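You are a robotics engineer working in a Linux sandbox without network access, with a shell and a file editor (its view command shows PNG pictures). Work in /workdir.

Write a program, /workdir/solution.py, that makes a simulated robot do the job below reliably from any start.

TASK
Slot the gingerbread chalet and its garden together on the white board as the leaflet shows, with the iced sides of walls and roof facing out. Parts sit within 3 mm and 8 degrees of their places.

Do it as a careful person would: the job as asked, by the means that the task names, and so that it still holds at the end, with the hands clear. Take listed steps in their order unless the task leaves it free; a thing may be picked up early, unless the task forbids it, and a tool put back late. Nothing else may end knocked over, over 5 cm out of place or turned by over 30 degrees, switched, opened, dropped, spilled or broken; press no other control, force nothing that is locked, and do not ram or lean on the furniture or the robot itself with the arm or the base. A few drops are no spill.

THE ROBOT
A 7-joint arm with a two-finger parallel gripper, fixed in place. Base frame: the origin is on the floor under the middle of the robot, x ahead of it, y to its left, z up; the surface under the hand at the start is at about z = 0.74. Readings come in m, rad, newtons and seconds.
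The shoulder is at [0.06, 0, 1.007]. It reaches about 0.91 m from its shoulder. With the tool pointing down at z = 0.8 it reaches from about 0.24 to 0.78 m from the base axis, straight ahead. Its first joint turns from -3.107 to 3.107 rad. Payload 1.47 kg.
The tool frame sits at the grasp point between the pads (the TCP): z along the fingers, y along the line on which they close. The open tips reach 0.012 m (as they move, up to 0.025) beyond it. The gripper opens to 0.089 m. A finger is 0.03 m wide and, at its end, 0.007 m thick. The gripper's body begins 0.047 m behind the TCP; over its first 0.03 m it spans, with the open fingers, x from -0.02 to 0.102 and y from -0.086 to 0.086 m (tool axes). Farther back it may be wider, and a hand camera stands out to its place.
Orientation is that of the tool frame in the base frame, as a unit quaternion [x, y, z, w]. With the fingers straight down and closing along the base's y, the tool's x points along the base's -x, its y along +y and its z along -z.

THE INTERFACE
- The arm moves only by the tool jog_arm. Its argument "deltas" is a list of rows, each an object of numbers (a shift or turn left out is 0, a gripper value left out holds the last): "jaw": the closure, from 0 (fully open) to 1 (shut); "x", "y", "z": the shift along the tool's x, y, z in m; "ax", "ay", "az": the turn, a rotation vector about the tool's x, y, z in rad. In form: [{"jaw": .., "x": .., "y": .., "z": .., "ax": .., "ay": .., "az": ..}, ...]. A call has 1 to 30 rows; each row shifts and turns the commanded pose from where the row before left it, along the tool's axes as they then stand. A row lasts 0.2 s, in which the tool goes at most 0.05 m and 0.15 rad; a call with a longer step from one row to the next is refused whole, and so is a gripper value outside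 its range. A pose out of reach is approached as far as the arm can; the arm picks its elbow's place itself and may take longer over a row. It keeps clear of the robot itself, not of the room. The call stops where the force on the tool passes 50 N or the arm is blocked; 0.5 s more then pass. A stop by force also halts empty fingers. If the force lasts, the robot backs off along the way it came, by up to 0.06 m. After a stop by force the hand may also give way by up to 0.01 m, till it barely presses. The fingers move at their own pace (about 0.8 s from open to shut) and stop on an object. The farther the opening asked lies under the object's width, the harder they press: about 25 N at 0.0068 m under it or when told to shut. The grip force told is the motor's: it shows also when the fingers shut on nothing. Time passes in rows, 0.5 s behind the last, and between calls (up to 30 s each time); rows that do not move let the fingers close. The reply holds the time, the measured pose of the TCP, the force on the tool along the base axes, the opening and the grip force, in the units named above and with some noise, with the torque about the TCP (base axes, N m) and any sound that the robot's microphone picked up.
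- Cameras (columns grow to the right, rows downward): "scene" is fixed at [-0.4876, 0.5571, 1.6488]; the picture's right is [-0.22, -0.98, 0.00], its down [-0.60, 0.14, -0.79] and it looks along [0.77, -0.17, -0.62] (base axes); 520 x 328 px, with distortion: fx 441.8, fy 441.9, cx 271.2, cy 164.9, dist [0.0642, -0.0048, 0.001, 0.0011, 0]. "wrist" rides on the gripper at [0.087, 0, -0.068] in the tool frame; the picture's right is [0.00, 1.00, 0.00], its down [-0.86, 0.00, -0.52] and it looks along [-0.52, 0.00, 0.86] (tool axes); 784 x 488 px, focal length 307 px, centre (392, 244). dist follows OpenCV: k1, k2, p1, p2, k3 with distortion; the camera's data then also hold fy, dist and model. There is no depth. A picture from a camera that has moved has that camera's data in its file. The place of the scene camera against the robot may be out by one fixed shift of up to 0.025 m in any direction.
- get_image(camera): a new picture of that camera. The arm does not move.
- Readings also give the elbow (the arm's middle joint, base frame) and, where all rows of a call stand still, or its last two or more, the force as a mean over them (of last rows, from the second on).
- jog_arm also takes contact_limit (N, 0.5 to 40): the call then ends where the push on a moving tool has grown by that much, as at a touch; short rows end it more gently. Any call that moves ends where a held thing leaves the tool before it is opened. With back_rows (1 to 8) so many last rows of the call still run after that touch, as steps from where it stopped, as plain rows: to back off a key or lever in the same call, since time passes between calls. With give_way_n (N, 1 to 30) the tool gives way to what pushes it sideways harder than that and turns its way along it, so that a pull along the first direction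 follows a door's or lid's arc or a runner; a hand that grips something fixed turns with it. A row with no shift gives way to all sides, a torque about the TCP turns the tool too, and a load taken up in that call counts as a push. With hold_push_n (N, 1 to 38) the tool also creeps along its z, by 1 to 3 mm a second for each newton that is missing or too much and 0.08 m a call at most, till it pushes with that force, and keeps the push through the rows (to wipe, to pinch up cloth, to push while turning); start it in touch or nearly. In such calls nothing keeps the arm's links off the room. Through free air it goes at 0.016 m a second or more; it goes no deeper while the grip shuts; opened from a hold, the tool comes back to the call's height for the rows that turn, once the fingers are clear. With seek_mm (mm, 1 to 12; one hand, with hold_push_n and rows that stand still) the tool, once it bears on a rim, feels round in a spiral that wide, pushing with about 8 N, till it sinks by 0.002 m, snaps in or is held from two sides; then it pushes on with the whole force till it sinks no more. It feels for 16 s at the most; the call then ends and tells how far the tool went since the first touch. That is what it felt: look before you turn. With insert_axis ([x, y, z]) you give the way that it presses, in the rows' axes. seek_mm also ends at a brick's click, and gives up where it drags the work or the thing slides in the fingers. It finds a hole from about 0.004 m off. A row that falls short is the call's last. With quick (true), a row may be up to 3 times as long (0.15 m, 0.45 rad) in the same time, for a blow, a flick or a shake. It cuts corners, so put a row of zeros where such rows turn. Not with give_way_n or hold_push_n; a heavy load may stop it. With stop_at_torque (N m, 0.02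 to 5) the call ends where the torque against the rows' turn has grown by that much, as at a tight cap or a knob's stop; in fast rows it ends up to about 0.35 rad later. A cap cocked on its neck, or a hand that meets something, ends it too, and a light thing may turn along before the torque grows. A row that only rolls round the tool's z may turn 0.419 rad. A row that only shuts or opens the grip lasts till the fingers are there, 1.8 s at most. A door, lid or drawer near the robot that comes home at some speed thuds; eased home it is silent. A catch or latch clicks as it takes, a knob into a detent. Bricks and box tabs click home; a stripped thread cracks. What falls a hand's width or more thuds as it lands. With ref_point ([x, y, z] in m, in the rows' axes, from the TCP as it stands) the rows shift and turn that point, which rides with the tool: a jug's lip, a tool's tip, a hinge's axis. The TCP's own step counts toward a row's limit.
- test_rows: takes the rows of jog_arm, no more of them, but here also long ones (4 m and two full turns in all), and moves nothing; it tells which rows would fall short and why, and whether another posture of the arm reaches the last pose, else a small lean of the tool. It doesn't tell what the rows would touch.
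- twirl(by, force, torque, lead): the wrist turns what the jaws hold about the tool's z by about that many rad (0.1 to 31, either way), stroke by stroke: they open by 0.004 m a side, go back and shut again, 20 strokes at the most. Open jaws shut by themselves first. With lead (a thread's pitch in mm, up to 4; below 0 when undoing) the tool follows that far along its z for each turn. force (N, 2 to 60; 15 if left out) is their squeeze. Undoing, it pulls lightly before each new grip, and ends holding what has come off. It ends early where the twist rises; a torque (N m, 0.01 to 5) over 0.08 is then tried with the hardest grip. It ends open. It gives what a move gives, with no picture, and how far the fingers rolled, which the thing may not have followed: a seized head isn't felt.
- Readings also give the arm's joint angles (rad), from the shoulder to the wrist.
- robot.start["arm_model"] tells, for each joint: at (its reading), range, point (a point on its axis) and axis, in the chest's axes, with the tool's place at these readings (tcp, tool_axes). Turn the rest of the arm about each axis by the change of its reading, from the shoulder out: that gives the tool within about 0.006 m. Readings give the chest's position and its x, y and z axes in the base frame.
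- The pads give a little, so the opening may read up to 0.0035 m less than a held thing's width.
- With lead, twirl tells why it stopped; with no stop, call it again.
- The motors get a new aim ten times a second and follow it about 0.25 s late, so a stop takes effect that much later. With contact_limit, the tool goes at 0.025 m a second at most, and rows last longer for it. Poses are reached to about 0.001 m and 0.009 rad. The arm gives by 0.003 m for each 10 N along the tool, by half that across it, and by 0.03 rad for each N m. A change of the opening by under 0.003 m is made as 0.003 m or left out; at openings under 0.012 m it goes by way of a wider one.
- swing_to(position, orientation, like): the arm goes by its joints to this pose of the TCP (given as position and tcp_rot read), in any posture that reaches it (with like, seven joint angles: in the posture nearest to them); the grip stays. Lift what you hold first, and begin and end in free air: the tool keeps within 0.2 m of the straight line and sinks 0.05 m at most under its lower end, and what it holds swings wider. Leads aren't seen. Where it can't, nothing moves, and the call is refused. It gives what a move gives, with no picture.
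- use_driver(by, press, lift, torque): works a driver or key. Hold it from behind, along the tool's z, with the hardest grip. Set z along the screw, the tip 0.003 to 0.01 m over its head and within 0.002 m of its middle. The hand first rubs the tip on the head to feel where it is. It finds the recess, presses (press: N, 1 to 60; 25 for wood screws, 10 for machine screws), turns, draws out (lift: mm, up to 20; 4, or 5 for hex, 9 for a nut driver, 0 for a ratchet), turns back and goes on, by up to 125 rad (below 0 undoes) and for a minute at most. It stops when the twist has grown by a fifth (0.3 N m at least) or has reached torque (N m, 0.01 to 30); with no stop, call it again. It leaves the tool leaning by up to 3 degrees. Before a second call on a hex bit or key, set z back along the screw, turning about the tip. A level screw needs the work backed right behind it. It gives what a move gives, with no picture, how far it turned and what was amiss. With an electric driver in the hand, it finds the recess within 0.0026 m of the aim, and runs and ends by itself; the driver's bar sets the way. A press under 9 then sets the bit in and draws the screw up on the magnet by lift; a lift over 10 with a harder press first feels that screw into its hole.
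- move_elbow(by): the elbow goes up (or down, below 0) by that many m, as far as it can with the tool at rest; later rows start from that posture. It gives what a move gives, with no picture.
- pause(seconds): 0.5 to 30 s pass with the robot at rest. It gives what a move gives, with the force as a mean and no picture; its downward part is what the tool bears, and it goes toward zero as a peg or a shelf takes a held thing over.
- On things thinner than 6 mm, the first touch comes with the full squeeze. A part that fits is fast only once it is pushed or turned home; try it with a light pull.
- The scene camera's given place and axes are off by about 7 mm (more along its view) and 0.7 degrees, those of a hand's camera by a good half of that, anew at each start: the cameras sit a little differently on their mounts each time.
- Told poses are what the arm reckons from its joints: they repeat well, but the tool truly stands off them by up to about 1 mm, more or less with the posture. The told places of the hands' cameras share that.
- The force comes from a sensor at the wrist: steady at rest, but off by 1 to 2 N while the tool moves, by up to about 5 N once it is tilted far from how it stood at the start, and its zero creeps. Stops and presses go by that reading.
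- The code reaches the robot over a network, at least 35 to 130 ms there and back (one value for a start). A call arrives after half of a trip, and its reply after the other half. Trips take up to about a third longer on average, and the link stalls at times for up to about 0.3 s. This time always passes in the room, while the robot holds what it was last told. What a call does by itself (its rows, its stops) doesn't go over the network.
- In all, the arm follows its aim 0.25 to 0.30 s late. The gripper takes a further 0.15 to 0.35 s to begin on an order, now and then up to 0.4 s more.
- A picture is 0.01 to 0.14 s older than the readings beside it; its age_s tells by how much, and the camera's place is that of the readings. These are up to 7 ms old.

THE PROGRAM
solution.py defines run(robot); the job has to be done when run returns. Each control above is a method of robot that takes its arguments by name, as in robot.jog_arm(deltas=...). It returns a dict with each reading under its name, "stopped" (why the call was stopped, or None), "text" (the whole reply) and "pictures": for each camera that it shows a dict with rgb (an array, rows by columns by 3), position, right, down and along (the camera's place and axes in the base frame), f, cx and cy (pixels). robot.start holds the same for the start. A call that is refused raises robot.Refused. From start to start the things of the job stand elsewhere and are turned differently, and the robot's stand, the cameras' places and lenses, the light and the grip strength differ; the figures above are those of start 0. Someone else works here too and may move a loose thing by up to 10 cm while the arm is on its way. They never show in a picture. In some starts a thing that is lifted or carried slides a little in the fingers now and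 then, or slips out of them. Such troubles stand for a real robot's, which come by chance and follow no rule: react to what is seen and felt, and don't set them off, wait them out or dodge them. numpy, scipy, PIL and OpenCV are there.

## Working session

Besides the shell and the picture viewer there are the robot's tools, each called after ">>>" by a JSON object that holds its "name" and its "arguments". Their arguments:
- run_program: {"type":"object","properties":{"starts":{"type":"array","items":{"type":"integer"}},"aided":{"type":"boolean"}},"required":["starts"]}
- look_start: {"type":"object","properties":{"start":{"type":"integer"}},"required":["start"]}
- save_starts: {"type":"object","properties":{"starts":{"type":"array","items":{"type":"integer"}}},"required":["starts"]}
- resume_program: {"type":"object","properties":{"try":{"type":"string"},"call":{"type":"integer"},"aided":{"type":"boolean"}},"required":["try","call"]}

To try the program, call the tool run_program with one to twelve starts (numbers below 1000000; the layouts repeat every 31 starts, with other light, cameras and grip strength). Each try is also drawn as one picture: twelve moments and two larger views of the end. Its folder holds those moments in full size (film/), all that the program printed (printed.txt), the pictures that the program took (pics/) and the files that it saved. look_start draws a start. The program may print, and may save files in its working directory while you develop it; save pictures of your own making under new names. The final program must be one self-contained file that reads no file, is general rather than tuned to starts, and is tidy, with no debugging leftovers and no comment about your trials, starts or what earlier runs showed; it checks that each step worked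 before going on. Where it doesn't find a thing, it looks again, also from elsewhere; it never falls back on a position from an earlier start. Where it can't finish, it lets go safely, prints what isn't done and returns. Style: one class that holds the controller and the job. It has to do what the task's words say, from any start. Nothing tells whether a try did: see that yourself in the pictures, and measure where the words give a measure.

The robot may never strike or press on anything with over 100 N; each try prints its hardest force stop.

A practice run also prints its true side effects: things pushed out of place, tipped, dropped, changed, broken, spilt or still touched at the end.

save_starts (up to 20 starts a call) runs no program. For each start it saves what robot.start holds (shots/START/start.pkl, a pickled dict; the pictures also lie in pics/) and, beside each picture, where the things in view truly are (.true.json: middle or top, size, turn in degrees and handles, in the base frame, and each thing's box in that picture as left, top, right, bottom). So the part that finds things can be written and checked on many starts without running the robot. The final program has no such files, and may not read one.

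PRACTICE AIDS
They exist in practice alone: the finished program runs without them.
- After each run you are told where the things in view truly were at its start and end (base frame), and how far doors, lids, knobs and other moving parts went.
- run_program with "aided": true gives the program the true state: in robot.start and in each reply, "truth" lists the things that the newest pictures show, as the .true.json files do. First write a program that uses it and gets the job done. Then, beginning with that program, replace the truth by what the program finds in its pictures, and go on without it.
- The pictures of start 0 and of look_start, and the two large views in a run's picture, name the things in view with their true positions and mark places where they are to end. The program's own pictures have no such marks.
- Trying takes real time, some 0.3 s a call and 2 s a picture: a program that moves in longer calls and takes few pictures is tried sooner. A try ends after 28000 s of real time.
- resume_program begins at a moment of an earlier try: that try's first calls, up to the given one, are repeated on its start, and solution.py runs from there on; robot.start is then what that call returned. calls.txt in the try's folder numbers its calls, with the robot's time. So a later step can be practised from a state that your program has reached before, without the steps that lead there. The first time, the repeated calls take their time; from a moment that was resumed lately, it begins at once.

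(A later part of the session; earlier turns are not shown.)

```bash
cd /workdir && cat src/00_geom.py src/07_kit.py
```

```text
"""Builds the gingerbread chalet and its garden on the white board.

Every part is known by its shape.  The wrist camera is calibrated on the board; parts are found by
colour and measured by fitting their edges.  Before each insertion the held part and the house are
measured in one picture.  Lengths are in metres, except in the drawings of the parts (millimetres).
"""
import contextlib
import itertools
from types import SimpleNamespace as Record

import cv2
import numpy as np
from scipy.optimize import least_squares
from scipy.spatial.transform import Rotation

MM = 1e-3
PI = np.pi
UP = np.array([0.0, 0.0, 1.0])
FULL = 0.089


def rot(*vector):
    return cv2.Rodrigues(np.ravel(vector).astype(float))[0]


def rotvec(R):
    return Rotation.from_matrix(R[:3, :3]).as_rotvec()


def pose(p=(0, 0, 0), R=None):
    M = np.eye(4)
    M[:3, 3] = p
    if R is not None:
        M[:3, :3] = R
    return M


def twist(x):
    return pose(x[:3], rot(x[3:]))


def untwist(M):
    return np.r_[M[:3, 3], rotvec(M)]


def inv(M):
    return pose(-M[:3, :3].T @ M[:3, 3], M[:3, :3].T)


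def apply(M, points):
    return np.asarray(points) @ M[:3, :3].T + M[:3, 3]


def shifted(M, shift):
    return pose(M[:3, 3] + shift, M[:3, :3])


def norm(v):
    return np.linalg.norm(v, axis=-1)


def unit(v):
    return v / np.maximum(norm(v), 1e-12)[..., None]


def wrap(angle):
    return (angle + PI) % (2 * PI) - PI


def level(v):
    return v * [1.0, 1.0, 0.0]


def without(things, left_out):
    return [t for t in things if not any(t is other for other in left_out)]


def downward(heading):
    """Tool axes with the fingers down and the camera looking toward the heading."""
    return rot(0, 0, heading) @ np.diag([-1.0, 1.0, -1.0])


def rect(cx, cy, w, h):
    return [(cx - w / 2, cy - h / 2), (cx + w / 2, cy - h / 2), (cx + w / 2, cy + h / 2), (cx - w / 2, cy + h / 2)]


def octagon(cx, cy, across):
    r = across / 2 / np.cos(PI / 8)
    return [(cx + r * np.cos(a), cy + r * np.sin(a)) for a in (np.arange(8) + 0.5) * PI / 4]


def mirrored(half):
    """A counter-clockwise outline from its right half, given from the bottom up."""
    return list(half) + [(-x, y) for x, y in reversed(half)]


def inside(points, a, b):
    """Even-odd test of 2-D points against the closed rings made of the segments a-b."""
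    x, y = points[:, :1], points[:, 1:2]
    straddle = (a[:, 1] > y) != (b[:, 1] > y)
    rise = np.where(b[:, 1] == a[:, 1], 1.0, b[:, 1] - a[:, 1])
    return (straddle & (x < a[:, 0] + (y - a[:, 1]) * (b[:, 0] - a[:, 0]) / rise)).sum(1) % 2 == 1


def prism(outline, lo, hi, colour, holes=(), upright=False):
    """An outline in x-y drawn out along z, or an upright one in x-z drawn out along y."""
    rings = [np.array(outline) * MM] + [np.array(h)[::-1] * MM for h in holes]
    return Record(a=np.vstack(rings), b=np.vstack([np.roll(r, -1, 0) for r in rings]),
                  before=np.vstack([np.roll(r, 1, 0) for r in rings]), lo=lo * MM, hi=hi * MM, colour=colour,
                  axes=rot(PI / 2, 0, 0) if upright else np.eye(3))


def blocked(solid, eye, points):
    """Which of the points the prism hides from the eye."""
    e, p = eye @ solid.axes, points @ solid.axes
    d = e - p
    lo = np.r_[solid.a.min(0), solid.lo]
    hi = np.r_[solid.a.max(0), solid.hi]
    d = np.where(np.abs(d) < 1e-9, 1e-9, d)
    t0, t1 = (lo - p) / d, (hi - p) / d
    enter, leave = np.maximum(np.minimum(t0, t1).max(1), 0), np.minimum(np.maximum(t0, t1).min(1), 1)
    hit = enter < leave
    k = np.flatnonzero(hit)
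    if len(k):
        s = p[k, :2] + (enter[k, None] + 1e-6) * d[k, :2]
        r = (leave[k] - enter[k])[:, None] * d[k, :2]
        side, q = solid.b - solid.a, solid.a[None] - s[:, None]
        den = r[:, None, 0] * side[:, 1] - r[:, None, 1] * side[:, 0]
        den = np.where(np.abs(den) < 1e-15, 1e-15, den)
        t = (q[..., 0] * side[:, 1] - q[..., 1] * side[:, 0]) / den
        u = (q[..., 0] * r[:, None, 1] - q[..., 1] * r[:, None, 0]) / den
        hit[k] = ((t > 0) & (t < 1) & (u >= 0) & (u <= 1)).any(1) | inside(s, solid.a, solid.b)
    return hit


def prism_edges(solid, step):
    """Rows of point, direction and the normals of the two faces that meet there."""
    rows = []

    def line(p, q, n1, n2):
        length = norm(q - p)
        count = int(round(length / step + 0.1))
        for t in (np.arange(count) + 0.5) / max(count, 1):
            rows.append([p + t * (q - p), (q - p) / length, n1, n2])

    for o, a, b in zip(solid.before, solid.a, solid.b):
        out, last = (np.r_[unit(np.array([v[1], -v[0]])), 0] for v in (b - a, a - o))
        line(np.r_[a, solid.hi], np.r_[b, solid.hi], UP, out)
        line(np.r_[b, solid.lo], np.r_[a, solid.lo], -UP, out)
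        if out @ last < 0.95:
            line(np.r_[a, solid.lo], np.r_[a, solid.hi], last, out)
    return np.array(rows) @ solid.axes.T


def prism_faces(solid, step):
    """Rows of point and normal, spread over the faces."""
    lo, hi = solid.a.min(0), solid.a.max(0)
    spread = [l + (h - l) * (np.arange(n) + 0.5) / n for l, h in zip(np.r_[lo, solid.lo], np.r_[hi, solid.hi])
              for n in [max(1, int(round((h - l) / step)))]]
    grid = np.array(list(itertools.product(*spread[:2])))
    rows = [[np.r_[g, w], n] for g in grid[inside(grid, solid.a, solid.b)]
            for w, n in ((solid.hi, UP), (solid.lo, -UP))]
    for a, b in zip(solid.a, solid.b):
        count = int(round(norm(b - a) / step))
        out = np.r_[unit(np.array([b[1] - a[1], a[0] - b[0]])), 0]
        rows += [[np.r_[a + (i + 0.5) / count * (b - a), w], out] for i in range(count) for w in spread[2]]
    return np.array(rows) @ solid.axes.T


def turned_skin(profile, sides=20):
    """Edge rows and face rows of the facets that a profile of (radius, height) sweeps about z."""
    r, z = (np.array(profile) * MM).T
    a = np.arange(sides) * 2 * PI / sides
    grid = np.stack([np.outer(r, np.cos(a)), np.outer(r, np.sin(a)), np.outer(z, np.ones(sides))], -1)
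    round_step, up_step = np.roll(grid, -1, 1) - grid, grid[1:] - grid[:-1]
    normal = unit(np.cross(round_step[1:] + round_step[:-1], up_step))
    ribs = [grid[:-1] + up_step / 2, unit(up_step), np.roll(normal, 1, 1), normal]
    hoops = [(grid + round_step / 2)[1:-1], unit(round_step[1:-1]), normal[:-1], normal[1:]]
    faces = [grid[:-1] + up_step / 2 + (round_step[1:] + round_step[:-1]) / 4, normal]
    return (np.vstack([np.stack(rows, 2).reshape(-1, 4, 3) for rows in (ribs, hoops)]),
            np.stack(faces, 2).reshape(-1, 2, 3))


def shape(solids, step=2.0, turned=()):
    """A part made of prisms; for a turned part they only cast its shadow and profiles give its look."""
    skins = ([(*turned_skin(profile), colour) for profile, colour in turned]
             or [(prism_edges(s, step * MM), prism_faces(s, 2 * step * MM), s.colour) for s in solids])
    edges, faces = (np.vstack([skin[k] for skin in skins]) for k in (0, 1))
    edge_colours, face_colours = (np.concatenate([[skin[2]] * len(skin[k]) for skin in skins]) for k in (0, 1))
    points = np.vstack([edges[:, 0], faces[:, 0]])
    outward = unit(edges[:, 2] + edges[:, 3])
    outer = (points @ outward.T).max(0) - (edges[:, 0] * outward).sum(1) < 2.5 * MM
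    return Record(solids=solids, outer=outer, edges=edges, faces=faces, edge_colours=edge_colours,
                  face_colours=face_colours, points=points, middle=(points.min(0) + points.max(0)) / 2,
                  radius=norm(np.ptp(points, axis=0)) / 2)


def rounded(width, depth, radius):
    arc = np.linspace(0, PI / 2, 5)
    return [(sx * (width / 2 - radius) + radius * np.cos(a + k * PI / 2),
             sy * (depth / 2 - radius) + radius * np.sin(a + k * PI / 2))
            for k, (sx, sy) in enumerate(((1, 1), (-1, 1), (-1, -1), (1, -1))) for a in arc]


GINGER, WHITE, GREEN, RED, WOOD = range(5)
PITCH = np.radians(28.0)
PEGS = [np.array([53.0, 59.7]), np.array([24.7, 74.8])]
HOUSE_Y, WALL_X, GABLE_Y, RIDGE_Z = 25.0, 46.0, 42.0, 83.0


def roof_peg(foot):
    down, out = np.array([np.cos(PITCH), -np.sin(PITCH)]), np.array([np.sin(PITCH), np.cos(PITCH)])
    return [tuple(foot + u * down + v * out) for u, v in ((6, 0), (6, 8), (5, 9), (-5, 9), (-6, 8), (-6, 0))]


FIR_SIDE = [(25, 0), (25, 4), (15, 23), (19.5, 23), (10.7, 43), (14.5, 43), (8.2, 64)]
STEM = [(0, -9), (3, -9), (4.1, -7.9), (4.1, -4), (4.1, 0), (7.5, 0), (7.3, 5), (6.6, 10), (5.9, 16.3)]
CAP = [(5.9, 16.3)] + [(12.8 * np.cos(a) ** 0.8, 16.3 + 13.3 * np.sin(a)) for a in np.linspace(0, 1.57, 9)]
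SHAPES = dict(
    board=shape([prism(mirrored([(118, -100), (126.5, -96.5), (130, -88), (130, 88), (126.5, 96.5), (118, 100)]),
                       -16, 0, WHITE,
                       holes=[rect(s * WALL_X, HOUSE_Y, 8.5, 50.5) for s in (-1, 1)]
                       + [rect(s * 97, -62, 16.5, 6.5) for s in (-1, 1)] + [octagon(36, -72, 8.5)])], step=3.5),
    wall=shape([prism(mirrored([(24, -9), (25, -8), (25, 0), (56, 0), (56, 52), (48, 52), (46.4, 49.5), (46.4, 26),
                                (37.6, 26), (37.6, 49.5), (36, 52)]), -4, 4, GINGER, upright=True)]),
    gable=shape([prism(mirrored([(40, 0), (41.6, 2.5), (41.6, 26), (50.4, 26), (50.4, 2.5), (52, 0), (60, 0), (60, 56)]
                                + roof_peg(PEGS[0]) + roof_peg(PEGS[1])
                                + [(9.3, RIDGE_Z), (4, RIDGE_Z), (4, 91), (3, 92)]), -4, 4, GINGER, upright=True)]),
    plank=shape([prism(rect(0, 0, 130, 30.7), 0, 8, GINGER, holes=[rect(s * GABLE_Y, 0, 9.3, 12.5) for s in (-1, 1)])]),
    beam=shape([prism(rect(0, 0, 130, 18), 0, 13, WHITE,
                      holes=[rect(s * GABLE_Y, 0, 9.3, 8.5) for s in (-1, 1)] + [rect(0, 0, 8.5, 8.5)])]),
    red_fir=shape([prism(mirrored([(7, -9), (8, -8), (8, 0)] + FIR_SIDE + [(5, 64), (3.4, 61.5), (3.4, 32)]),
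                         -3, 3, GREEN, upright=True)], step=1.5),
    white_fir=shape([prism([(3.4, 32), (3.4, 2.5), (5, 0)] + mirrored(FIR_SIDE) + [(-5, 0), (-3.4, 2.5), (-3.4, 32)],
                           -3, 3, GREEN, upright=True)], step=1.5),
    chimney=shape([prism(rect(0, 0, 17.7, 17.7), 0, 24.7, GINGER), prism(rect(0, 0, 20.5, 20.5), 24.7, 28.1, WHITE),
                   prism(rect(0, 0, 7.7, 7.7), -9, 0, GINGER)], step=1.2),
    toadstool=shape([prism(octagon(0, 0, 6.6), -8, 0, WHITE), prism(octagon(0, 0, 11), 0.5, 17, WHITE),
                     prism(octagon(0, 0, 22), 16.8, 21, RED), prism(octagon(0, 0, 15), 21, 26, RED)],
                    turned=[(STEM, WHITE), (CAP, RED)]),
    wall_rack=shape([prism(rounded(140, 180, 6), -22, 0, WOOD,
                           holes=[rect(0, y, w, 8.5) for y, w in ((-67.5, 50.5), (-22.5, 50.5), (22.5, 120.5),
                                                                  (67.5, 120.5))])], step=3.5),
    fir_rack=shape([prism(rounded(400, 50, 6), -22, 0, WOOD,
                          holes=[rect(x, 0, w, 6.5) for x, w in ((-145, 16.5), (-75, 50.5), (-5, 16.5), (65, 50.5))]
                          + [rect(125, 0, 8.5, 8.5), octagon(170, 0, 8.5)])], step=3.5))
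RACKS = dict(wall_rack=[("wall", 0, -67.5, 0), ("wall", 0, -22.5, 0), ("gable", 0, 22.5, -10), ("gable", 0, 67.5, -10)],
             fir_rack=[("red_fir", -145, 0, 0), ("white_fir", -75, 0, -10), ("red_fir", -5, 0, 0),
                       ("white_fir", 65, 0, -10)])


def tip_length(opening):
    """How far the fingertips reach beyond the TCP."""
    return np.interp(opening, [0, 0.008, 0.018, 0.031, 0.045, 0.06, 0.075, FULL],
                     [0.0248, 0.0254, 0.0256, 0.0252, 0.0238, 0.0214, 0.0177, 0.0127])


def hand_boxes(opening):
    """Low and high corners of the boxes that hold the fingers, the gripper and its camera, in tool axes."""
    gap, tip = opening / 2 / MM, tip_length(opening) / MM
    finger = [(15.5, gap, gap + 7.5, tip - 20, tip), (16, gap, gap + 13, tip - 39, tip - 20),
              (16, gap, gap + 22, tip - 50, tip - 39), (18, gap, gap + 34, -47, tip - 50)]
    boxes = [[(-w, min(s * a, s * b), top), (w, max(s * a, s * b), end)]
             for w, a, b, top, end in finger for s in (-1, 1)]
    wide = max(50, gap + 42)
    return np.array(boxes + [[(-22, -wide, -77), (102, wide, -47)], [(-45, -62, -250), (115, 62, -77)]]) * MM


def hand_corners(M, opening):
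    return apply(M, [corner for box in hand_boxes(opening) for corner in itertools.product(*box.T)])


def clearance(M, opening, points):
    """The least distance from the hand to the points; all but the fingertips count as a little bigger."""
    q = apply(inv(M), points)
    q = q[(np.abs(q[:, 1]) < 0.11) & (np.abs(q[:, 0] - 0.035) < 0.11) & (q[:, 2] < 0.036)]
    gaps = [norm(np.maximum(np.maximum(low - p, p - high), 0)).min(initial=0.01)
            for low, high in hand_boxes(opening) for p in [q[q[:, 2] < high[2] + 0.01]]]
    return min(gaps - np.array([0, 0, 0, 0, 1, 1, 2, 2, 5, 5]) * MM)


def handling(carrier, width, pinch, height, depths, spins, entry, guided, slides=(0,), short=0.0):
    """How a part is gripped and fitted, from millimetres.

    The fingers close to pinch under its width, reach one of the depths below the given height and may
    slide along it.  It looks the same in so many spins.  It meets its carrier at entry above its seat,
    stands by itself from guided above it on, and may be let go short of it if the fingers have no room."""
    return Record(carrier=carrier, width=width * MM, pinch=pinch * MM, point=UP * height * MM,
                  depths=np.array(depths) * MM, spins=spins, entry=entry * MM, guided=guided * MM,
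                  slides=np.array(slides) * MM, short=short * MM)


HANDLING = dict(wall=handling("board", 8, 0.8, 52, (22, 13), 2, 9, 4.5),
                gable=handling("wall", 8, 0.8, 92, (33, 27), 2, 52, 20),
                plank=handling("gable", 30.7, 2.0, 8, (6.5,), 2, 9, 4.5, (0, -8, 8, -16, 16), 7),
                beam=handling("gable", 18, 1.9, 13, (6,), 2, 9, 4.5, (0, -8, 8, -16, 16), 3),
                chimney=handling("beam", 21, 1.6, 27, (14, 9), 4, 9, 4.5, (0, -8, 8)),
                red_fir=handling("board", 6, 1.3, 64, (35, 28), 2, 9, 4.5),
                white_fir=handling("red_fir", 6, 1.3, 64, (13,), 2, 64, 25, short=16),
                toadstool=handling("board", 26, 1.8, 21.5, (11,), 24, 9, 4.5, (0, -8, 8)))
SMALL = dict(chimney=np.radians(86), toadstool=np.radians(73))
ICED, LONG = ("wall", "gable"), ("plank", "beam")
RESTS = dict(plank=[(0, 0, 0)], beam=[(0, 0, 0)],
             **{kind: [(0, 0, 0), (0, tilt, 0), (PI, 0, 0)] for kind, tilt in SMALL.items()})
LEANS = np.radians([0, 4, -4, 8, -8, 14, -14, 21, -21, 29, -29, 38, -38]), np.radians([0, 15, -15, 29, -29, 48, -48])
CELL = 2 * MM
TURNING = np.radians(55)
PAD_CORNER = np.array([-13, 0, 23.2]) * MM
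KIT = ["wall_rack", "fir_rack", "plank", "plank", "plank", "plank", "beam", "chimney", "toadstool"]
LEAST_MERIT = dict(board=0.27, wall_rack=0.33, fir_rack=0.33, plank=0.2, beam=0.4, chimney=0.3, toadstool=0.3)
LEAST_SUPPORT = dict(board=0.58, wall_rack=0.6, fir_rack=0.82)


def seat(x, y, z, yaw=0.0, slope=0.0):
    return pose(np.array([x, y, z]) * MM, rot(0, slope, 0) @ rot(0, 0, yaw))


STEPS = [("side walls", "wall", [seat(s * WALL_X, HOUSE_Y, 0, s * PI / 2) for s in (-1, 1)]),
         ("gables", "gable", [seat(0, HOUSE_Y - GABLE_Y, 0), seat(0, HOUSE_Y + GABLE_Y, 0, PI)]),
         *[(f"{row} roof planks", "plank", [seat(s * x, HOUSE_Y, z, PI / 2, s * PITCH) for s in (-1, 1)])
           for row, (x, z) in zip(("lower", "upper"), PEGS)],
         ("ridge beam", "beam", [seat(0, HOUSE_Y, RIDGE_Z, PI / 2)]),
         ("chimney", "chimney", [seat(0, HOUSE_Y, RIDGE_Z + 13)]),
         ("red-dotted fir halves", "red_fir", [seat(s * 97, -62, 0) for s in (-1, 1)]),
         ("white-dotted fir halves", "white_fir", [seat(s * 97, -62, 0, PI / 2) for s in (-1, 1)]),
         ("toadstool", "toadstool", [seat(36, -72, 0)])]
SEATS = {kind: seats for _, kind, seats in STEPS}
PARKING = [seat(0, y, 0) for y in (-67.5, 22.5, 67.5)]
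NUDGES = np.array([(0, 0), (1, 0), (-1, 0), (0, 0.9), (0, -0.9), (2, 0), (-2, 0)]) * MM


def middle(thing):
    return apply(thing.pose, thing.shape.middle)


def cloud(things):
    return np.vstack([apply(t.pose, t.shape.points) for t in things] + [np.zeros((0, 3))])


def same(one, other):
    """Whether two sightings are of one thing."""
    return one.kind == other.kind and norm(middle(one) - middle(other)) < 7 * MM


def lifted(M, height):
    """The pose moved along its own z."""
    return M @ pose(UP * height)


def spins(kind):
    count = HANDLING[kind].spins
    return [rot(0, 0, 2 * PI * k / count) for k in range(count)]


def new_group(kind):
    """A thing with all that it holds at the outset; the thing itself comes last."""
    root = thing_of(kind, np.eye(4))
    return [thing_of(part, seat(*at), root, seat(*at)) for part, *at in RACKS.get(kind, [])] + [root]


def layouts(group):
    """The ways in which a group may be met on the table, each a list of things in a level frame."""
    root = group[-1]
    turns = [np.eye(3)] + ([rot(0, SMALL[root.kind], 0)] if root.kind in SMALL else [])
    return [moved(group, resting(root.kind, R).pose @ inv(root.pose)) for R in turns]


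def outline_gap(thing, points):
    """How near the points come to the thing, seen from above."""
    outline = cv2.convexHull(cloud([thing])[:, :2].astype(np.float32))
    near = points[norm(level(points - middle(thing))) < thing.shape.radius + 0.05][::3]
    return min((-cv2.pointPolygonTest(outline, (float(x), float(y)), True) for x, y, _ in near), default=0.05)


def slot_darkness(board, view):
    """How much darker than their surroundings the board's slots look at this pose."""
    slots = np.array([(s * x, y + dy, -1) for s in (-1, 1) for x, y, reach in ((WALL_X, HOUSE_Y, 18), (97, -62, 0))
                      for dy in (-reach, 0, reach)]) * MM
    shade = [np.log(pixels(view.smooth, project(view, apply(board, slots + offset))[0], 1) + 5)
             for offset in ([0, 0, 0], [0.016, 0.008, 0])]
    return np.mean(shade[1] - shade[0])


def icing_on(part, side, views, others):
    """On how many samples a face of a wall, gable or plank is seen, and whether it is piped with icing."""
    u, v = (w.ravel() for w in np.meshgrid(np.arange(-30, 30.1, 1.5), np.arange(-13.5, 13.6, 1.3)))
    if part.kind == "plank":
        points, normal = np.c_[u, v, np.full(u.size, 8.3)], UP
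    else:
        points, normal = np.c_[u, np.full(u.size, side * 4.3), 30 + 1.15 * v], np.array([0, side, 0])
    points, best = apply(part.pose, points * MM), (0, False)
    for view in views:
        facing = unit(view.camera[:3, 3] - points) @ part.pose[:3, :3] @ normal > 0.25
        shown = facing & in_sight(view, points, [part] + others)
        if shown.sum() > best[0]:
            blue = pixels(view.smooth, project(view, points[shown])[0], 2) + 8
            best = (int(shown.sum()), np.percentile(blue, 93) / np.percentile(blue, 25) > 1.8)
            icing_on.last = np.percentile(blue, 93) / np.percentile(blue, 25)  #DEV
    return best


def iced_side(part, views, others):
    """The side of a wall's or gable's y on which its icing is, or 0 if the views don't tell."""
    (count, iced), side = max((icing_on(part, side, views, others), side) for side in (-1, 1))
    return 0 if count < 680 else side if iced else -side


def upward(part):
    """The way in which a part is lifted: square to the face of a plank or beam, else straight up."""
    return part.pose[:3, 2] if part.kind in LONG else UP


def grips(part):
    """The ways to take a part so that it can be fitted, each as cost, tool pose and width.

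    From overhead the camera would not see the toadstool's peg."""
    way = HANDLING[part.kind]
    point, tip = apply(part.pose, way.point), tip_length(way.width)
    for spin, pitch in itertools.product(spins(part.kind), np.radians(np.arange(-70, 71, 10))):
        R = part.pose[:3, :3] @ spin @ downward(0) @ rot(0, pitch, 0)
        x, y, z = upward(part) @ R
        if abs(y) > 0.2 or R[2, 2] > -0.45 or (abs(pitch) > 0.4 and part.kind not in SMALL):
            continue
        for (rank, depth), slide in itertools.product(enumerate(way.depths), way.slides):
            bite = (depth - slide * x - 15.5 * MM * abs(x)) / -z
            if bite > 4 * MM or (bite > 0 and part.kind not in SMALL):
                cost = 3 * pitch ** 2 + 2 * abs(pitch) + 3 * (1 + z) + 10 * y ** 2
                cost += 0.3 * rank + abs(slide) / 0.025 + 8 * (part.kind == "toadstool" and pitch > 0.1)
                yield cost, pose(point + (bite - tip) * R[:, 2] - slide * R[:, 0], R), way.width


def rough_grips(part):
    """The ways to lift a loose part at all, each as cost, tool pose and width."""
    way, points = HANDLING[part.kind], cloud([part])
    if part.kind in LONG:
        for spin, slide in itertools.product(spins(part.kind), np.arange(-48, 49, 12) * MM):
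            place = way.point + [slide, 0, tip_length(way.width) - way.depths[0]]
            yield (slide / 0.025) ** 2, part.pose @ pose(place, spin @ downward(0)), way.width
        return
    lying = abs(part.pose[2, 2]) < 0.7
    for heading, pitch, rise in itertools.product(np.arange(36) * PI / 18, np.radians([0, 20, -20, 40, 55]), (0, 4)):
        R = downward(heading) @ rot(0, pitch, 0)
        across = (points - middle(part)) @ R[:, 1]
        width = np.ptp(across)
        tips = middle(part) + (across.min() + width / 2) * R[:, 1] + 0.011 * R[:, 2]
        tips[2] = max(tips[2], points[:, 2].min() + (1.8 + 15.5 * abs(R[2, 0])) * MM) + rise * MM
        askew = (R[:, 1] @ part.pose[:3, 2 if lying else 0]) ** 2
        cost = 2 * pitch ** 2 + rise / 4 + 1.5 * askew * lying + 12 * askew * (1 - askew)
        yield cost, pose(tips - tip_length(width) * R[:, 2], R), width


def turning_grips(plank):
    """The ways to take a plank, leaning far over and with a corner of the pads, so that it can be turned over."""
    for spin in spins("plank"):
        R = spin @ downward(PI) @ rot(0, TURNING, 0)
        yield 0.0, plank.pose @ pose(spin @ [-0.025, 0, 0.0046] - R @ PAD_CORNER, R), HANDLING["plank"].width


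def turning_path(spot):
    """Tool poses that stand such a plank on its far end, past upright, and let it pivot in the pads until it lies."""
    slopes, pitches = np.linspace(PI - 2 * TURNING, 0.2, 6), np.linspace(-TURNING, -0.43, 6)
    return [spot @ pose(np.array([0.09 * np.cos(slope) - 0.065, 0, 0.09 * np.sin(slope) + 0.004]) - R @ PAD_CORNER, R)
            for slope, pitch in zip(slopes, pitches) for R in [downward(PI) @ rot(0, pitch, 0)]]


def squared(grip, kind):
    """A part's pose in the hand once the pads have lined it up."""
    normal = max((grip[:3, :3] @ spin[:, 1] for spin in spins(kind)), key=lambda n: n[1])
    if normal[1] < 0.97:
        return grip
    R = rot(np.cross(normal, [0, 1, 0])) @ grip[:3, :3]
    point = HANDLING[kind].point
    return pose(apply(grip, point) * [1, 0, 1] - R @ point, R)
```

```bash
cd /workdir && cat src/10_motion.py src/30_plan.py
```

```text
SHOULDER = np.array([0.06, 0.0, 1.007])
TABLE_GUESS = 0.74
STRAIGHT = 0.645
ROOM = 4.5 * MM
SLANT = 0.06
SCATTER = 0.4 * MM


def azimuth(p):
    return np.arctan2(p[1] - SHOULDER[1], p[0] - SHOULDER[0])


def radius_of(p):
    return norm(level(p - SHOULDER))


def polar(az, radius, z):
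    return np.array([SHOULDER[0] + radius * np.cos(az), SHOULDER[1] + radius * np.sin(az), z])


def lean_and_heading(R):
    """Splits tool axes into a lean (rotation vector) and the heading of the upright tool."""
    axis = np.array([R[1, 2], -R[0, 2], 0.0])
    lean = unit(axis) * np.arctan2(norm(axis), -R[2, 2])
    x = rot(-lean) @ R[:3, 0]
    return lean, np.arctan2(-x[1], -x[0])


def winding(M):
    """The heading counted from the outward direction; the last joint is centred at pi."""
    return (lean_and_heading(M)[1] - azimuth(M[:3, 3])) % (2 * PI)


def stretch(M):
    """Distance from the shoulder to the wrist at this tool pose; the arm is straight at 0.65."""
    flange = M[:3, 3] - 0.247 * M[:3, 2] - SHOULDER
    along = flange @ M[:3, 2]
    return np.hypot(along, norm(flange - along * M[:3, 2]) - 0.076)


def within_reach(M):
    """The pose, drawn toward the robot as far as the arm needs."""
    while stretch(M) > STRAIGHT - 5 * MM and radius_of(M[:3, 3]) > 0.3:
        M = shifted(M, -2 * MM * unit(level(M[:3, 3] - SHOULDER)))
    return M


def cramp(M):
    """Above zero where the wrist comes too near the robot's body, or so near to straight that it may turn over."""
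    flange = M[:3, 3] - 0.247 * M[:3, 2] - SHOULDER
    tilt = np.arctan2(M[:3, 2] @ unit(level(flange)), -M[2, 2])
    out, up = norm(level(flange)) - 0.076 * np.cos(tilt), flange[2] - 0.076 * np.sin(tilt)
    span = np.hypot(out, up)
    bend = 1.35 + np.arctan2(up, out) - np.arccos(np.clip((span + 0.0347 / span) / 0.7024, -1, 1)) - tilt
    nearest = min(radius_of(p) for p in apply(M, [(0, 0, -0.25), (0.1, 0, -0.07)]))
    return max((0.22 - nearest) / 0.05, (0.3 - bend) / 0.15)


def strain(M):
    """How awkward a tool pose is for the arm; infinite if it is out of reach."""
    if stretch(M) > STRAIGHT:
        return np.inf
    return sum(max(0.0, x) ** 2 for x in ((stretch(M) - 0.61) / 0.025, (abs(winding(M) - PI) - 2.0) / 0.55, cramp(M)))


def trespass(M, area):
    """A cost for a hand that sticks out of the area that is known to be clear."""
    corners = apply(M, list(itertools.product((-0.04, 0.11), (-0.06, 0.06), (-0.06,))))
    depth = max(-cv2.pointPolygonTest(area, (float(x), float(y)), True) for x, y, _ in corners)
    return (max(0.0, depth - 0.04) / 0.05) ** 2


class Trouble(Exception):
    """A step did not work out."""


class Astray(Trouble):
    """A thing is not where it was."""

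    def __init__(self, thing):
        super().__init__(f"the {thing.kind} is not where it was")
        self.thing = thing


class ChaletBuilder:
    def __init__(self, robot):
        self.robot, self.arm = robot, robot.start["arm_model"]
        self.things, self.board, self.missing, self.vacant = [], None, [], []
        self.held = self.grip = self.origin = None
        self.note(robot.start)
        self.aim, self.doubt = self.tool.copy(), SCATTER ** 2
        self.mount = inv(self.tool) @ self.told_camera(robot.start["pictures"]["wrist"])
        self.mount_error = np.eye(4)
        self.table = TABLE_GUESS
        self.white, self.surveyed = None, False

    # ------------------------------------------------------------------ moving

    def note(self, reply):
        self.reply = reply
        self.note_tool(pose(reply["position"], Rotation.from_quat(reply["tcp_rot"]).as_matrix()))
        self.opening, self.squeeze = reply["opening"], reply["finger_force"]
        self.force = np.array(reply.get("mean force", reply["ft_force"]))
        self.joints = np.array(reply["joint angles"])

    def note_tool(self, M):
        self.tool = M
        if self.held is not None:
            self.held.pose = M @ self.grip

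    def rows(self, path, step, turn):
        """Rows that lead from the commanded pose through the poses of the path, and where each ends."""
        rows, ends, at = [], [], self.aim
        for goal in path:
            shift, spin = goal[:3, 3] - at[:3, 3], rotvec(inv(at) @ goal)
            count = max(1, int(np.ceil(max(norm(shift) / step, norm(spin) / turn) - 1e-6)))
            for _ in range(count):
                rows.append(dict(zip(("x", "y", "z", "ax", "ay", "az"),
                                     map(float, np.r_[shift @ at[:3, :3], spin] / count))))
                at = pose(at[:3, 3] + shift / count, at[:3, :3] @ rot(spin / count))
                ends.append(at)
        return rows, ends

    def move(self, *path, step=0.04, turn=0.14, limit=None, settle=0):
        """Follows the path; False if a touch, a lost part or the arm's reach ended it early."""
        rows, ends = self.rows(path, step, turn)
        length = sum(norm([r["x"], r["y"], r["z"]]) + 0.2 * norm([r["ax"], r["ay"], r["az"]]) for r in rows)
        rows += [{}] * settle
        options = {} if limit is None else dict(contact_limit=float(limit))
        for first in range(0, len(rows), 30):
            self.note(self.robot.jog_arm(deltas=rows[first:first + 30], **options))
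            if self.reply["stopped"] or "out of reach" in self.reply["text"]:
                self.log('EARLY', self.reply["stopped"], [l for l in self.reply["text"].split('\n') if 'reach' in l], self.joints, self.opening * 1000, self.squeeze)  #DEV
                self.aim, self.doubt = self.tool.copy(), MM ** 2
                return False
        self.follow(ends[-1], length)
        return True

    def follow(self, aim, length):
        """Keeps the reckoned command true: it drifts on long ways, while each landing only scatters about it."""
        self.doubt += 4e-6 * length
        gain = self.doubt / (self.doubt + SCATTER ** 2)
        self.aim, self.doubt = aim @ twist(gain * untwist(inv(aim) @ self.tool)), self.doubt * (1 - gain)

    def set_jaw(self, opening):
        self.note(self.robot.jog_arm(deltas=[dict(jaw=float(np.clip(1 - opening / FULL, 0, 1)))]))

    def rest(self):
        self.note(self.robot.pause(seconds=0.5))

    def creep(self, goal, way, limit, yielding=True):
        """Goes along the way to the goal in short steps until the push passes the limit; returns what is left.

        At a slanting touch it steps aside instead of going on."""
        def left(M):
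            return (goal[:3, 3] - M[:3, 3]) @ way

        self.rest()
        free, asides = self.force, 0
        for _ in range(2 * int(left(self.tool) / MM) + 12):
            if norm(self.force - free) > 0.4:
                self.rest()
            load = self.force - free
            push = -load @ way
            side = load + push * way
            self.log('  creep', left(self.tool) * 1000, (goal[:3, 3] - self.tool[:3, 3] - left(self.tool) * way) * 1000, load, self.squeeze, 'm' * ('mean force' in self.reply))  #DEV
            if norm(load) < 0.4:
                free = free + 0.2 * load
            if left(self.tool) < 0.3 * MM:
                break
            if yielding and asides < 3 and norm(side) > max(0.45, 0.25 * push):
                goal, step, asides = shifted(goal, 0.45 * MM * unit(side)), 0.0, asides + 1
            elif push > limit:
                break
            else:
                step, asides = 0.9 * MM, 0
            if not self.move(shifted(goal, way * (step - left(self.aim)))):
                break
        return left(self.tool)

    def hang(self, M):
        """How far the hand and what it holds reach below the TCP at this pose."""
        points = [hand_corners(M, self.opening)]
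        if self.held is not None:
            points.append(apply(M @ self.grip, self.held.shape.points))
        return M[2, 3] - np.vstack(points)[:, 2].min()

    def safe_height(self, goal):
        """The height at which the hand can go from here to the goal over everything on the table."""
        top = cloud(without(self.things, [self.held]))[:, 2].max(initial=self.table + 0.105)
        return top + 0.025 + max(self.hang(self.aim), self.hang(goal))

    def route(self, goal, height):
        """Up and round the robot to above the goal; the last joint never passes its stop."""
        start = self.aim
        (lean0, _), (lean1, _) = lean_and_heading(start), lean_and_heading(goal)
        turn0, turn1 = winding(start), winding(goal)
        if abs(self.joints[6]) > PI / 2:
            turn0 = PI - self.joints[6] + wrap(turn0 - PI + self.joints[6])
        a, b = (np.array([azimuth(M[:3, 3]), radius_of(M[:3, 3]), max(M[2, 3], height), turn, *lean])
                for M, turn, lean in ((start, turn0, lean0), (goal, turn1, lean1)))
        d = b - a
        count = int(np.ceil(max(np.hypot(d[0] * max(a[1], b[1]), norm(d[1:3])) / 0.039,
                                (abs(d[0] + d[3]) + norm(d[4:])) / 0.135, 1)))
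        return [within_reach(pose(polar(*s[:3]), rot(s[4:]) @ downward(s[0] + s[3])))
                for s in a + np.linspace(0, 1, count + 1)[:, None] * d]

    def travel(self, goal, roughly=False):
        """Goes over everything to above the goal, by way of the plain posture if the arm's joints run out."""
        for fresh_posture in (False, True):
            if fresh_posture:
                self.take_posture()
            if self.move(*self.route(goal, self.safe_height(goal)), settle=2):
                return
            if self.reply["stopped"]:
                raise Trouble("the arm was stopped on its way")
        if not roughly:
            raise Trouble("the arm does not get there")

    def descend(self, goal):
        """Goes to a pose that should be free, stopping at a touch."""
        if not self.move(goal, step=0.01, limit=4, settle=1):
            raise Trouble("something is in the way")

    def tool_at(self, joints):
        """The tool's pose at these joint angles."""
        M = pose(self.reply["chest position"])
        for point, axis, turn in zip(self.arm["point"], self.arm["axis"], joints - self.arm["at"]):
            M = M @ pose(point, rot(turn * np.array(axis))) @ pose(-np.array(point))
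        return M @ pose(self.arm["tcp"], np.transpose(self.arm["tool_axes"]))

    def take_posture(self):
        """Swings the arm, a little at a time and with the hand kept high, to its plain posture with the elbow up."""
        self.move(within_reach(shifted(self.aim, UP * max(0.0, self.table + 0.33 - self.aim[2, 3]))))
        plain = np.array([azimuth(self.tool[:3, 3]), -0.2, 0.0, 1.96, 0.0, 1.39, 0.0])
        shares = np.linspace(0, 1, int(np.abs(plain - self.joints).max() / 0.5) + 2)[1:, None]
        paths = [self.joints + shares * (plain - self.joints) - np.sin(PI * shares) * np.eye(7)[1] * back
                 for back in (0.0, 0.2, 0.4, 0.6)]
        for joints in max(paths, key=lambda path: min(self.table + 0.26, *(self.tool_at(q)[2, 3] for q in path))):
            goal = self.tool_at(joints)
            with contextlib.suppress(self.robot.Refused):
                self.note(self.robot.swing_to(position=goal[:3, 3].tolist(), like=joints.tolist(),
                                              orientation=Rotation.from_matrix(goal[:3, :3]).as_quat().tolist()))
            self.log('  swung', joints, self.joints, self.tool[:3, 3])  #DEV
        self.aim, self.doubt = self.tool.copy(), MM ** 2
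        self.log('POSTURE', self.joints)  #DEV

    def mind_posture(self):
        """Goes back to the plain posture if the elbow or the wrist has wandered far from it."""
        if abs(wrap(self.joints[0] - azimuth(self.tool[:3, 3]))) > 1.0 or self.joints[5] < 0:
            self.take_posture()

    def log(self, *a):  #DEV
        with open('log.txt', 'a') as f:  #DEV
            print(self.reply['t'], *[np.round(x, 2) if isinstance(x, (np.ndarray, float)) else x for x in a], file=f)  #DEV

    def versus(self, thing):  #DEV
        names = dict(wall='side wall', gable='gable', plank='plank', beam='beam', red_fir='red-dot', white_fir='white-dot', chimney='chimney', toadstool='toadstool', board='board')  #DEV
        true = [t for t in self.truth or [] if names.get(thing.kind, '?') in t['name']]  #DEV
        if not true: return '?'  #DEV
        t = min(true, key=lambda t: norm(middle(thing) - t['centre']))  #DEV
        return f"err {np.round((middle(thing) - t['centre']) * 1000, 1)} tilt {t['tilt']} yaw {t['yaw']}"  #DEV

    # ------------------------------------------------------------------ planning

    def clear_area(self):
        """The outline of the area between the robot and the things, where nothing unknown stands."""
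        points = np.vstack([cloud(self.things)[::5], SHOULDER] + [spot[:3, 3] for spot in self.vacant])
        return cv2.convexHull(points[:, :2].astype(np.float32))

    def crowding(self, M, opening, points, axis, least):
        """A cost for the hand's nearness to the points as it comes along the axis; infinite if it won't fit."""
        low = hand_corners(M, opening)[:, 2] - self.table
        if low.min() < 0.5 * MM or low[16:].min() < 4 * MM:
            return np.inf
        gap = 1.0
        for back in [0 * axis, 0.015 * axis, 0.04 * axis] + [SLANT * axis + 0.03 * UP] * int(axis[2] < 0.95):
            gap = min(gap, clearance(shifted(M, back), opening, points))
            if gap < least:
                return np.inf
        return (max(0.0, 4 * MM - gap) / (2 * MM)) ** 2

    def comes_free(self, part, axis):
        """Whether nothing hangs over a loose part in this direction."""
        points = cloud([part])
        points = spread_out(points[(points - middle(part)) @ axis > 0], 60) + 3 * MM * axis
        return part.kind not in RESTS or unhidden(middle(part) + axis, points, without(self.things, [part])).all()

    def takes(self, part, options):
        """Those of the grips that have room to take the part and to draw it out, roughly the best first."""
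        area, around = self.clear_area(), cloud(self.things)
        around = around[norm(around - middle(part)) < 0.18]
        straight = [upward(part)] * int(self.comes_free(part, upward(part)))
        options = [(cost + strain(M) + trespass(M, area), M, width) for cost, M, width in options]
        for cost, M, width in sorted((option for option in options if option[0] < np.inf), key=lambda option: option[0]):
            for axis in straight + [-M[:3, 2]] * int(part.kind in SMALL and M[2, 2] > -0.9):
                crowding = self.crowding(M, width + 2 * ROOM, around, axis, MM)
                if crowding < np.inf and self.comes_free(part, axis):
                    yield Record(part=part, cost=cost, crowding=crowding, grip=inv(M) @ part.pose, width=width, axis=axis)
                    break

    def best_takes(self, part, options):
        return sorted(itertools.islice(self.takes(part, options), 12), key=lambda take: take.cost + take.crowding)

    def plan(self, part, base, seats):
        """The best way to take the part to one of the seats of the board or rack, or None."""
        way, area, scene = HANDLING[part.kind], self.clear_area(), cloud(without(self.things, [part]))
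        turns = [np.eye(3)] if part.kind in ICED else spins(part.kind)[::2 if part.kind == "toadstool" else 1]
        ends = [(place, pose(R=turn), frame, scene[(norm(scene - frame[:3, 3]) < 0.2) & (scene[:, 2] > frame[2, 3] - 0.04)])
                for place in seats for frame in [base.pose @ place] for turn in turns]
        best, least_rest = Record(cost=np.inf), 0.0
        for take in self.takes(part, () if part.face_down else grips(part)):
            if take.cost + least_rest >= best.cost:
                break
            puts = [frame @ turn @ inv(take.grip) for _, turn, frame, _ in ends]
            totals = [take.cost + take.crowding + strain(put) + trespass(put, area) for put in puts]
            for k in np.argsort(totals):
                place, turn, frame, near = ends[k]
                if totals[k] + least_rest >= best.cost:
                    break
                for short in np.arange(0, way.short + MM / 2, MM):
                    rest = self.crowding(shifted(puts[k], frame[:3, 2] * short), way.width + 2 * ROOM, near,
                                         frame[:3, 2], 0.4 * MM)
                    if rest < np.inf:
                        rest = min(rest, 1.5) + 2.5 * short / way.entry
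                        if totals[k] + rest < best.cost:
                            least_rest = 0.8 * rest if way.short else 0.0
                            best = Record(cost=totals[k] + rest, take=take, base=base, seat=place, turn=turn, short=short)
                        break
        return best if best.cost < np.inf else None

    def prospect(self, part):
        """A cost for getting on with a loose part from where it is, straight away or else by lifting it out."""
        if part.face_down:
            ways = [take.cost + take.crowding for take in self.takes(part, turning_grips(part))]
        else:
            ways = [plan.cost for plan in [self.plan(part, self.board, self.open_seats(part.kind))] if plan]
        ways = ways or [12 + take.cost + take.crowding for take in itertools.islice(self.takes(part, rough_grips(part)), 1)]
        return min(ways, default=np.inf)

    def spots(self, part):
        """Level frames on which a part may be laid: where planks lay before, or on the emptied rack of the walls."""
        racks = [t.pose for t in self.things if t.kind == "wall_rack" and len(self.group(t)) == 1 and part.kind in LONG]
        return [frame @ pose(R=rot(0, 0, k * PI / 4)) for frame in self.vacant + racks for k in range(8)]

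    def room_to_lay(self, part, M, path, width):
        """A cost for laying the part at this pose with the hand on this path; infinite if there is no room."""
        laid, points, area = thing_of(part.kind, M), cloud(without(self.things, [part])), self.clear_area()
        points = points[norm(points - M[:3, 3]) < 0.25]
        cost = max(strain(put) + trespass(put, area) for put in path)
        beside = points[points[:, 2] > cloud([laid])[:, 2].min() + 2 * MM]
        if cost == np.inf or outline_gap(laid, beside) < (0.03 if part.kind in SMALL else 0.01):
            return np.inf
        return cost + max(self.crowding(put, width + 2 * ROOM, points, UP, 0.5 * MM) for put in path)

    def plan_stopover(self, part):
        """A take, and a pose on a free spot from which the part can go on; None if there is none."""
        start, best = part.pose, (np.inf, None)
        for take in self.best_takes(part, rough_grips(part)):
            R = np.eye(3) if part.kind in LONG else start[:3, :3]
            if R[2, 2] < -0.5:
                R = rot((start @ inv(take.grip))[:3, 1]) @ R
            for spot in self.spots(part):
                part.pose = spot @ resting(part.kind, R).pose
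                cost = self.room_to_lay(part, part.pose, [part.pose @ inv(take.grip)], take.width)
                if cost < best[0]:
                    best = min(best, (cost + self.prospect(part), (take, part.pose)), key=lambda option: option[0])
            part.pose = start
            if best[1]:
                return best[1]

    def plan_turnover(self, plank):
        """A take, a spot and the hand's path over it for turning a plank face up; None if there is none."""
        for take in self.best_takes(plank, turning_grips(plank)):
            cost, spot = min(((self.room_to_lay(plank, spot, turning_path(spot), take.width), spot)
                              for spot in self.spots(plank)), key=lambda option: option[0], default=(np.inf, None))
            if cost < np.inf:
                return take, spot

    def small_ones_by(self, part, gap):
        """The loose small parts that stand on the part or within the gap of it."""
        return [t for t in without(self.things, [part])
                if t.kind in SMALL and t.base is None and outline_gap(part, cloud([t])) < gap]

    def fingering(self, part, shift):
        """A pose, leaning as little as may be, in which the closed tips rest on the middle of a plank or the beam."""
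        top, heading = apply(part.pose, HANDLING[part.kind].point), np.arctan2(part.pose[1, 1], part.pose[0, 1])
        points, options = cloud(without(self.things, [part])), []
        for turn, lean in itertools.product(np.arange(4) * PI / 2, np.radians(np.r_[10:50:5, -10:-50:-5])):
            R = downward(heading - PI / 2 + turn) @ rot(lean, 0, 0)
            tips = hand_corners(pose(R=R), 0.0)[:16]
            M = pose(top - tips[np.argsort(tips[:, 2])[:2]].mean(0), R)
            cost = abs(lean) + turn % PI + strain(shifted(M, UP * 0.02))
            if cost < np.inf:
                options.append((cost + sum(self.crowding(shifted(M, share * shift), 0.0, points, UP, 2 * MM)
                                           for share in (0, 0.5, 1)), M))
        cost, M = min(options, key=lambda option: option[0], default=(np.inf, None))
        return M if cost < np.inf else None

    def plan_drag(self, part):
        """A shift over free ground that makes a plank or the beam easier to take, or None."""
        start, points = part.pose, cloud(without(self.things, [part]))
        points = points[points[:, 2] > cloud([part])[:, 2].min() + 2 * MM]
        inward, best = unit(level(SHOULDER - middle(part))), (self.prospect(part) - 1, None)
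        least = min(outline_gap(part, points), 0.008)
        for angle in sorted(np.arange(-7, 9) * PI / 8, key=abs):
            for steps in range(1, 13):
                shift = 0.01 * steps * rot(0, 0, angle) @ inward
                part.pose = shifted(start, shift)
                if outline_gap(part, points) < least - MM or 0.15 * steps > best[0]:
                    break
                cost = self.prospect(part) + 0.15 * steps if steps % 2 == 0 else np.inf
                part.pose = start
                if cost < best[0] and self.fingering(part, shift) is not None:
                    best = (cost, shift)
        part.pose = start
        return best[1]
```

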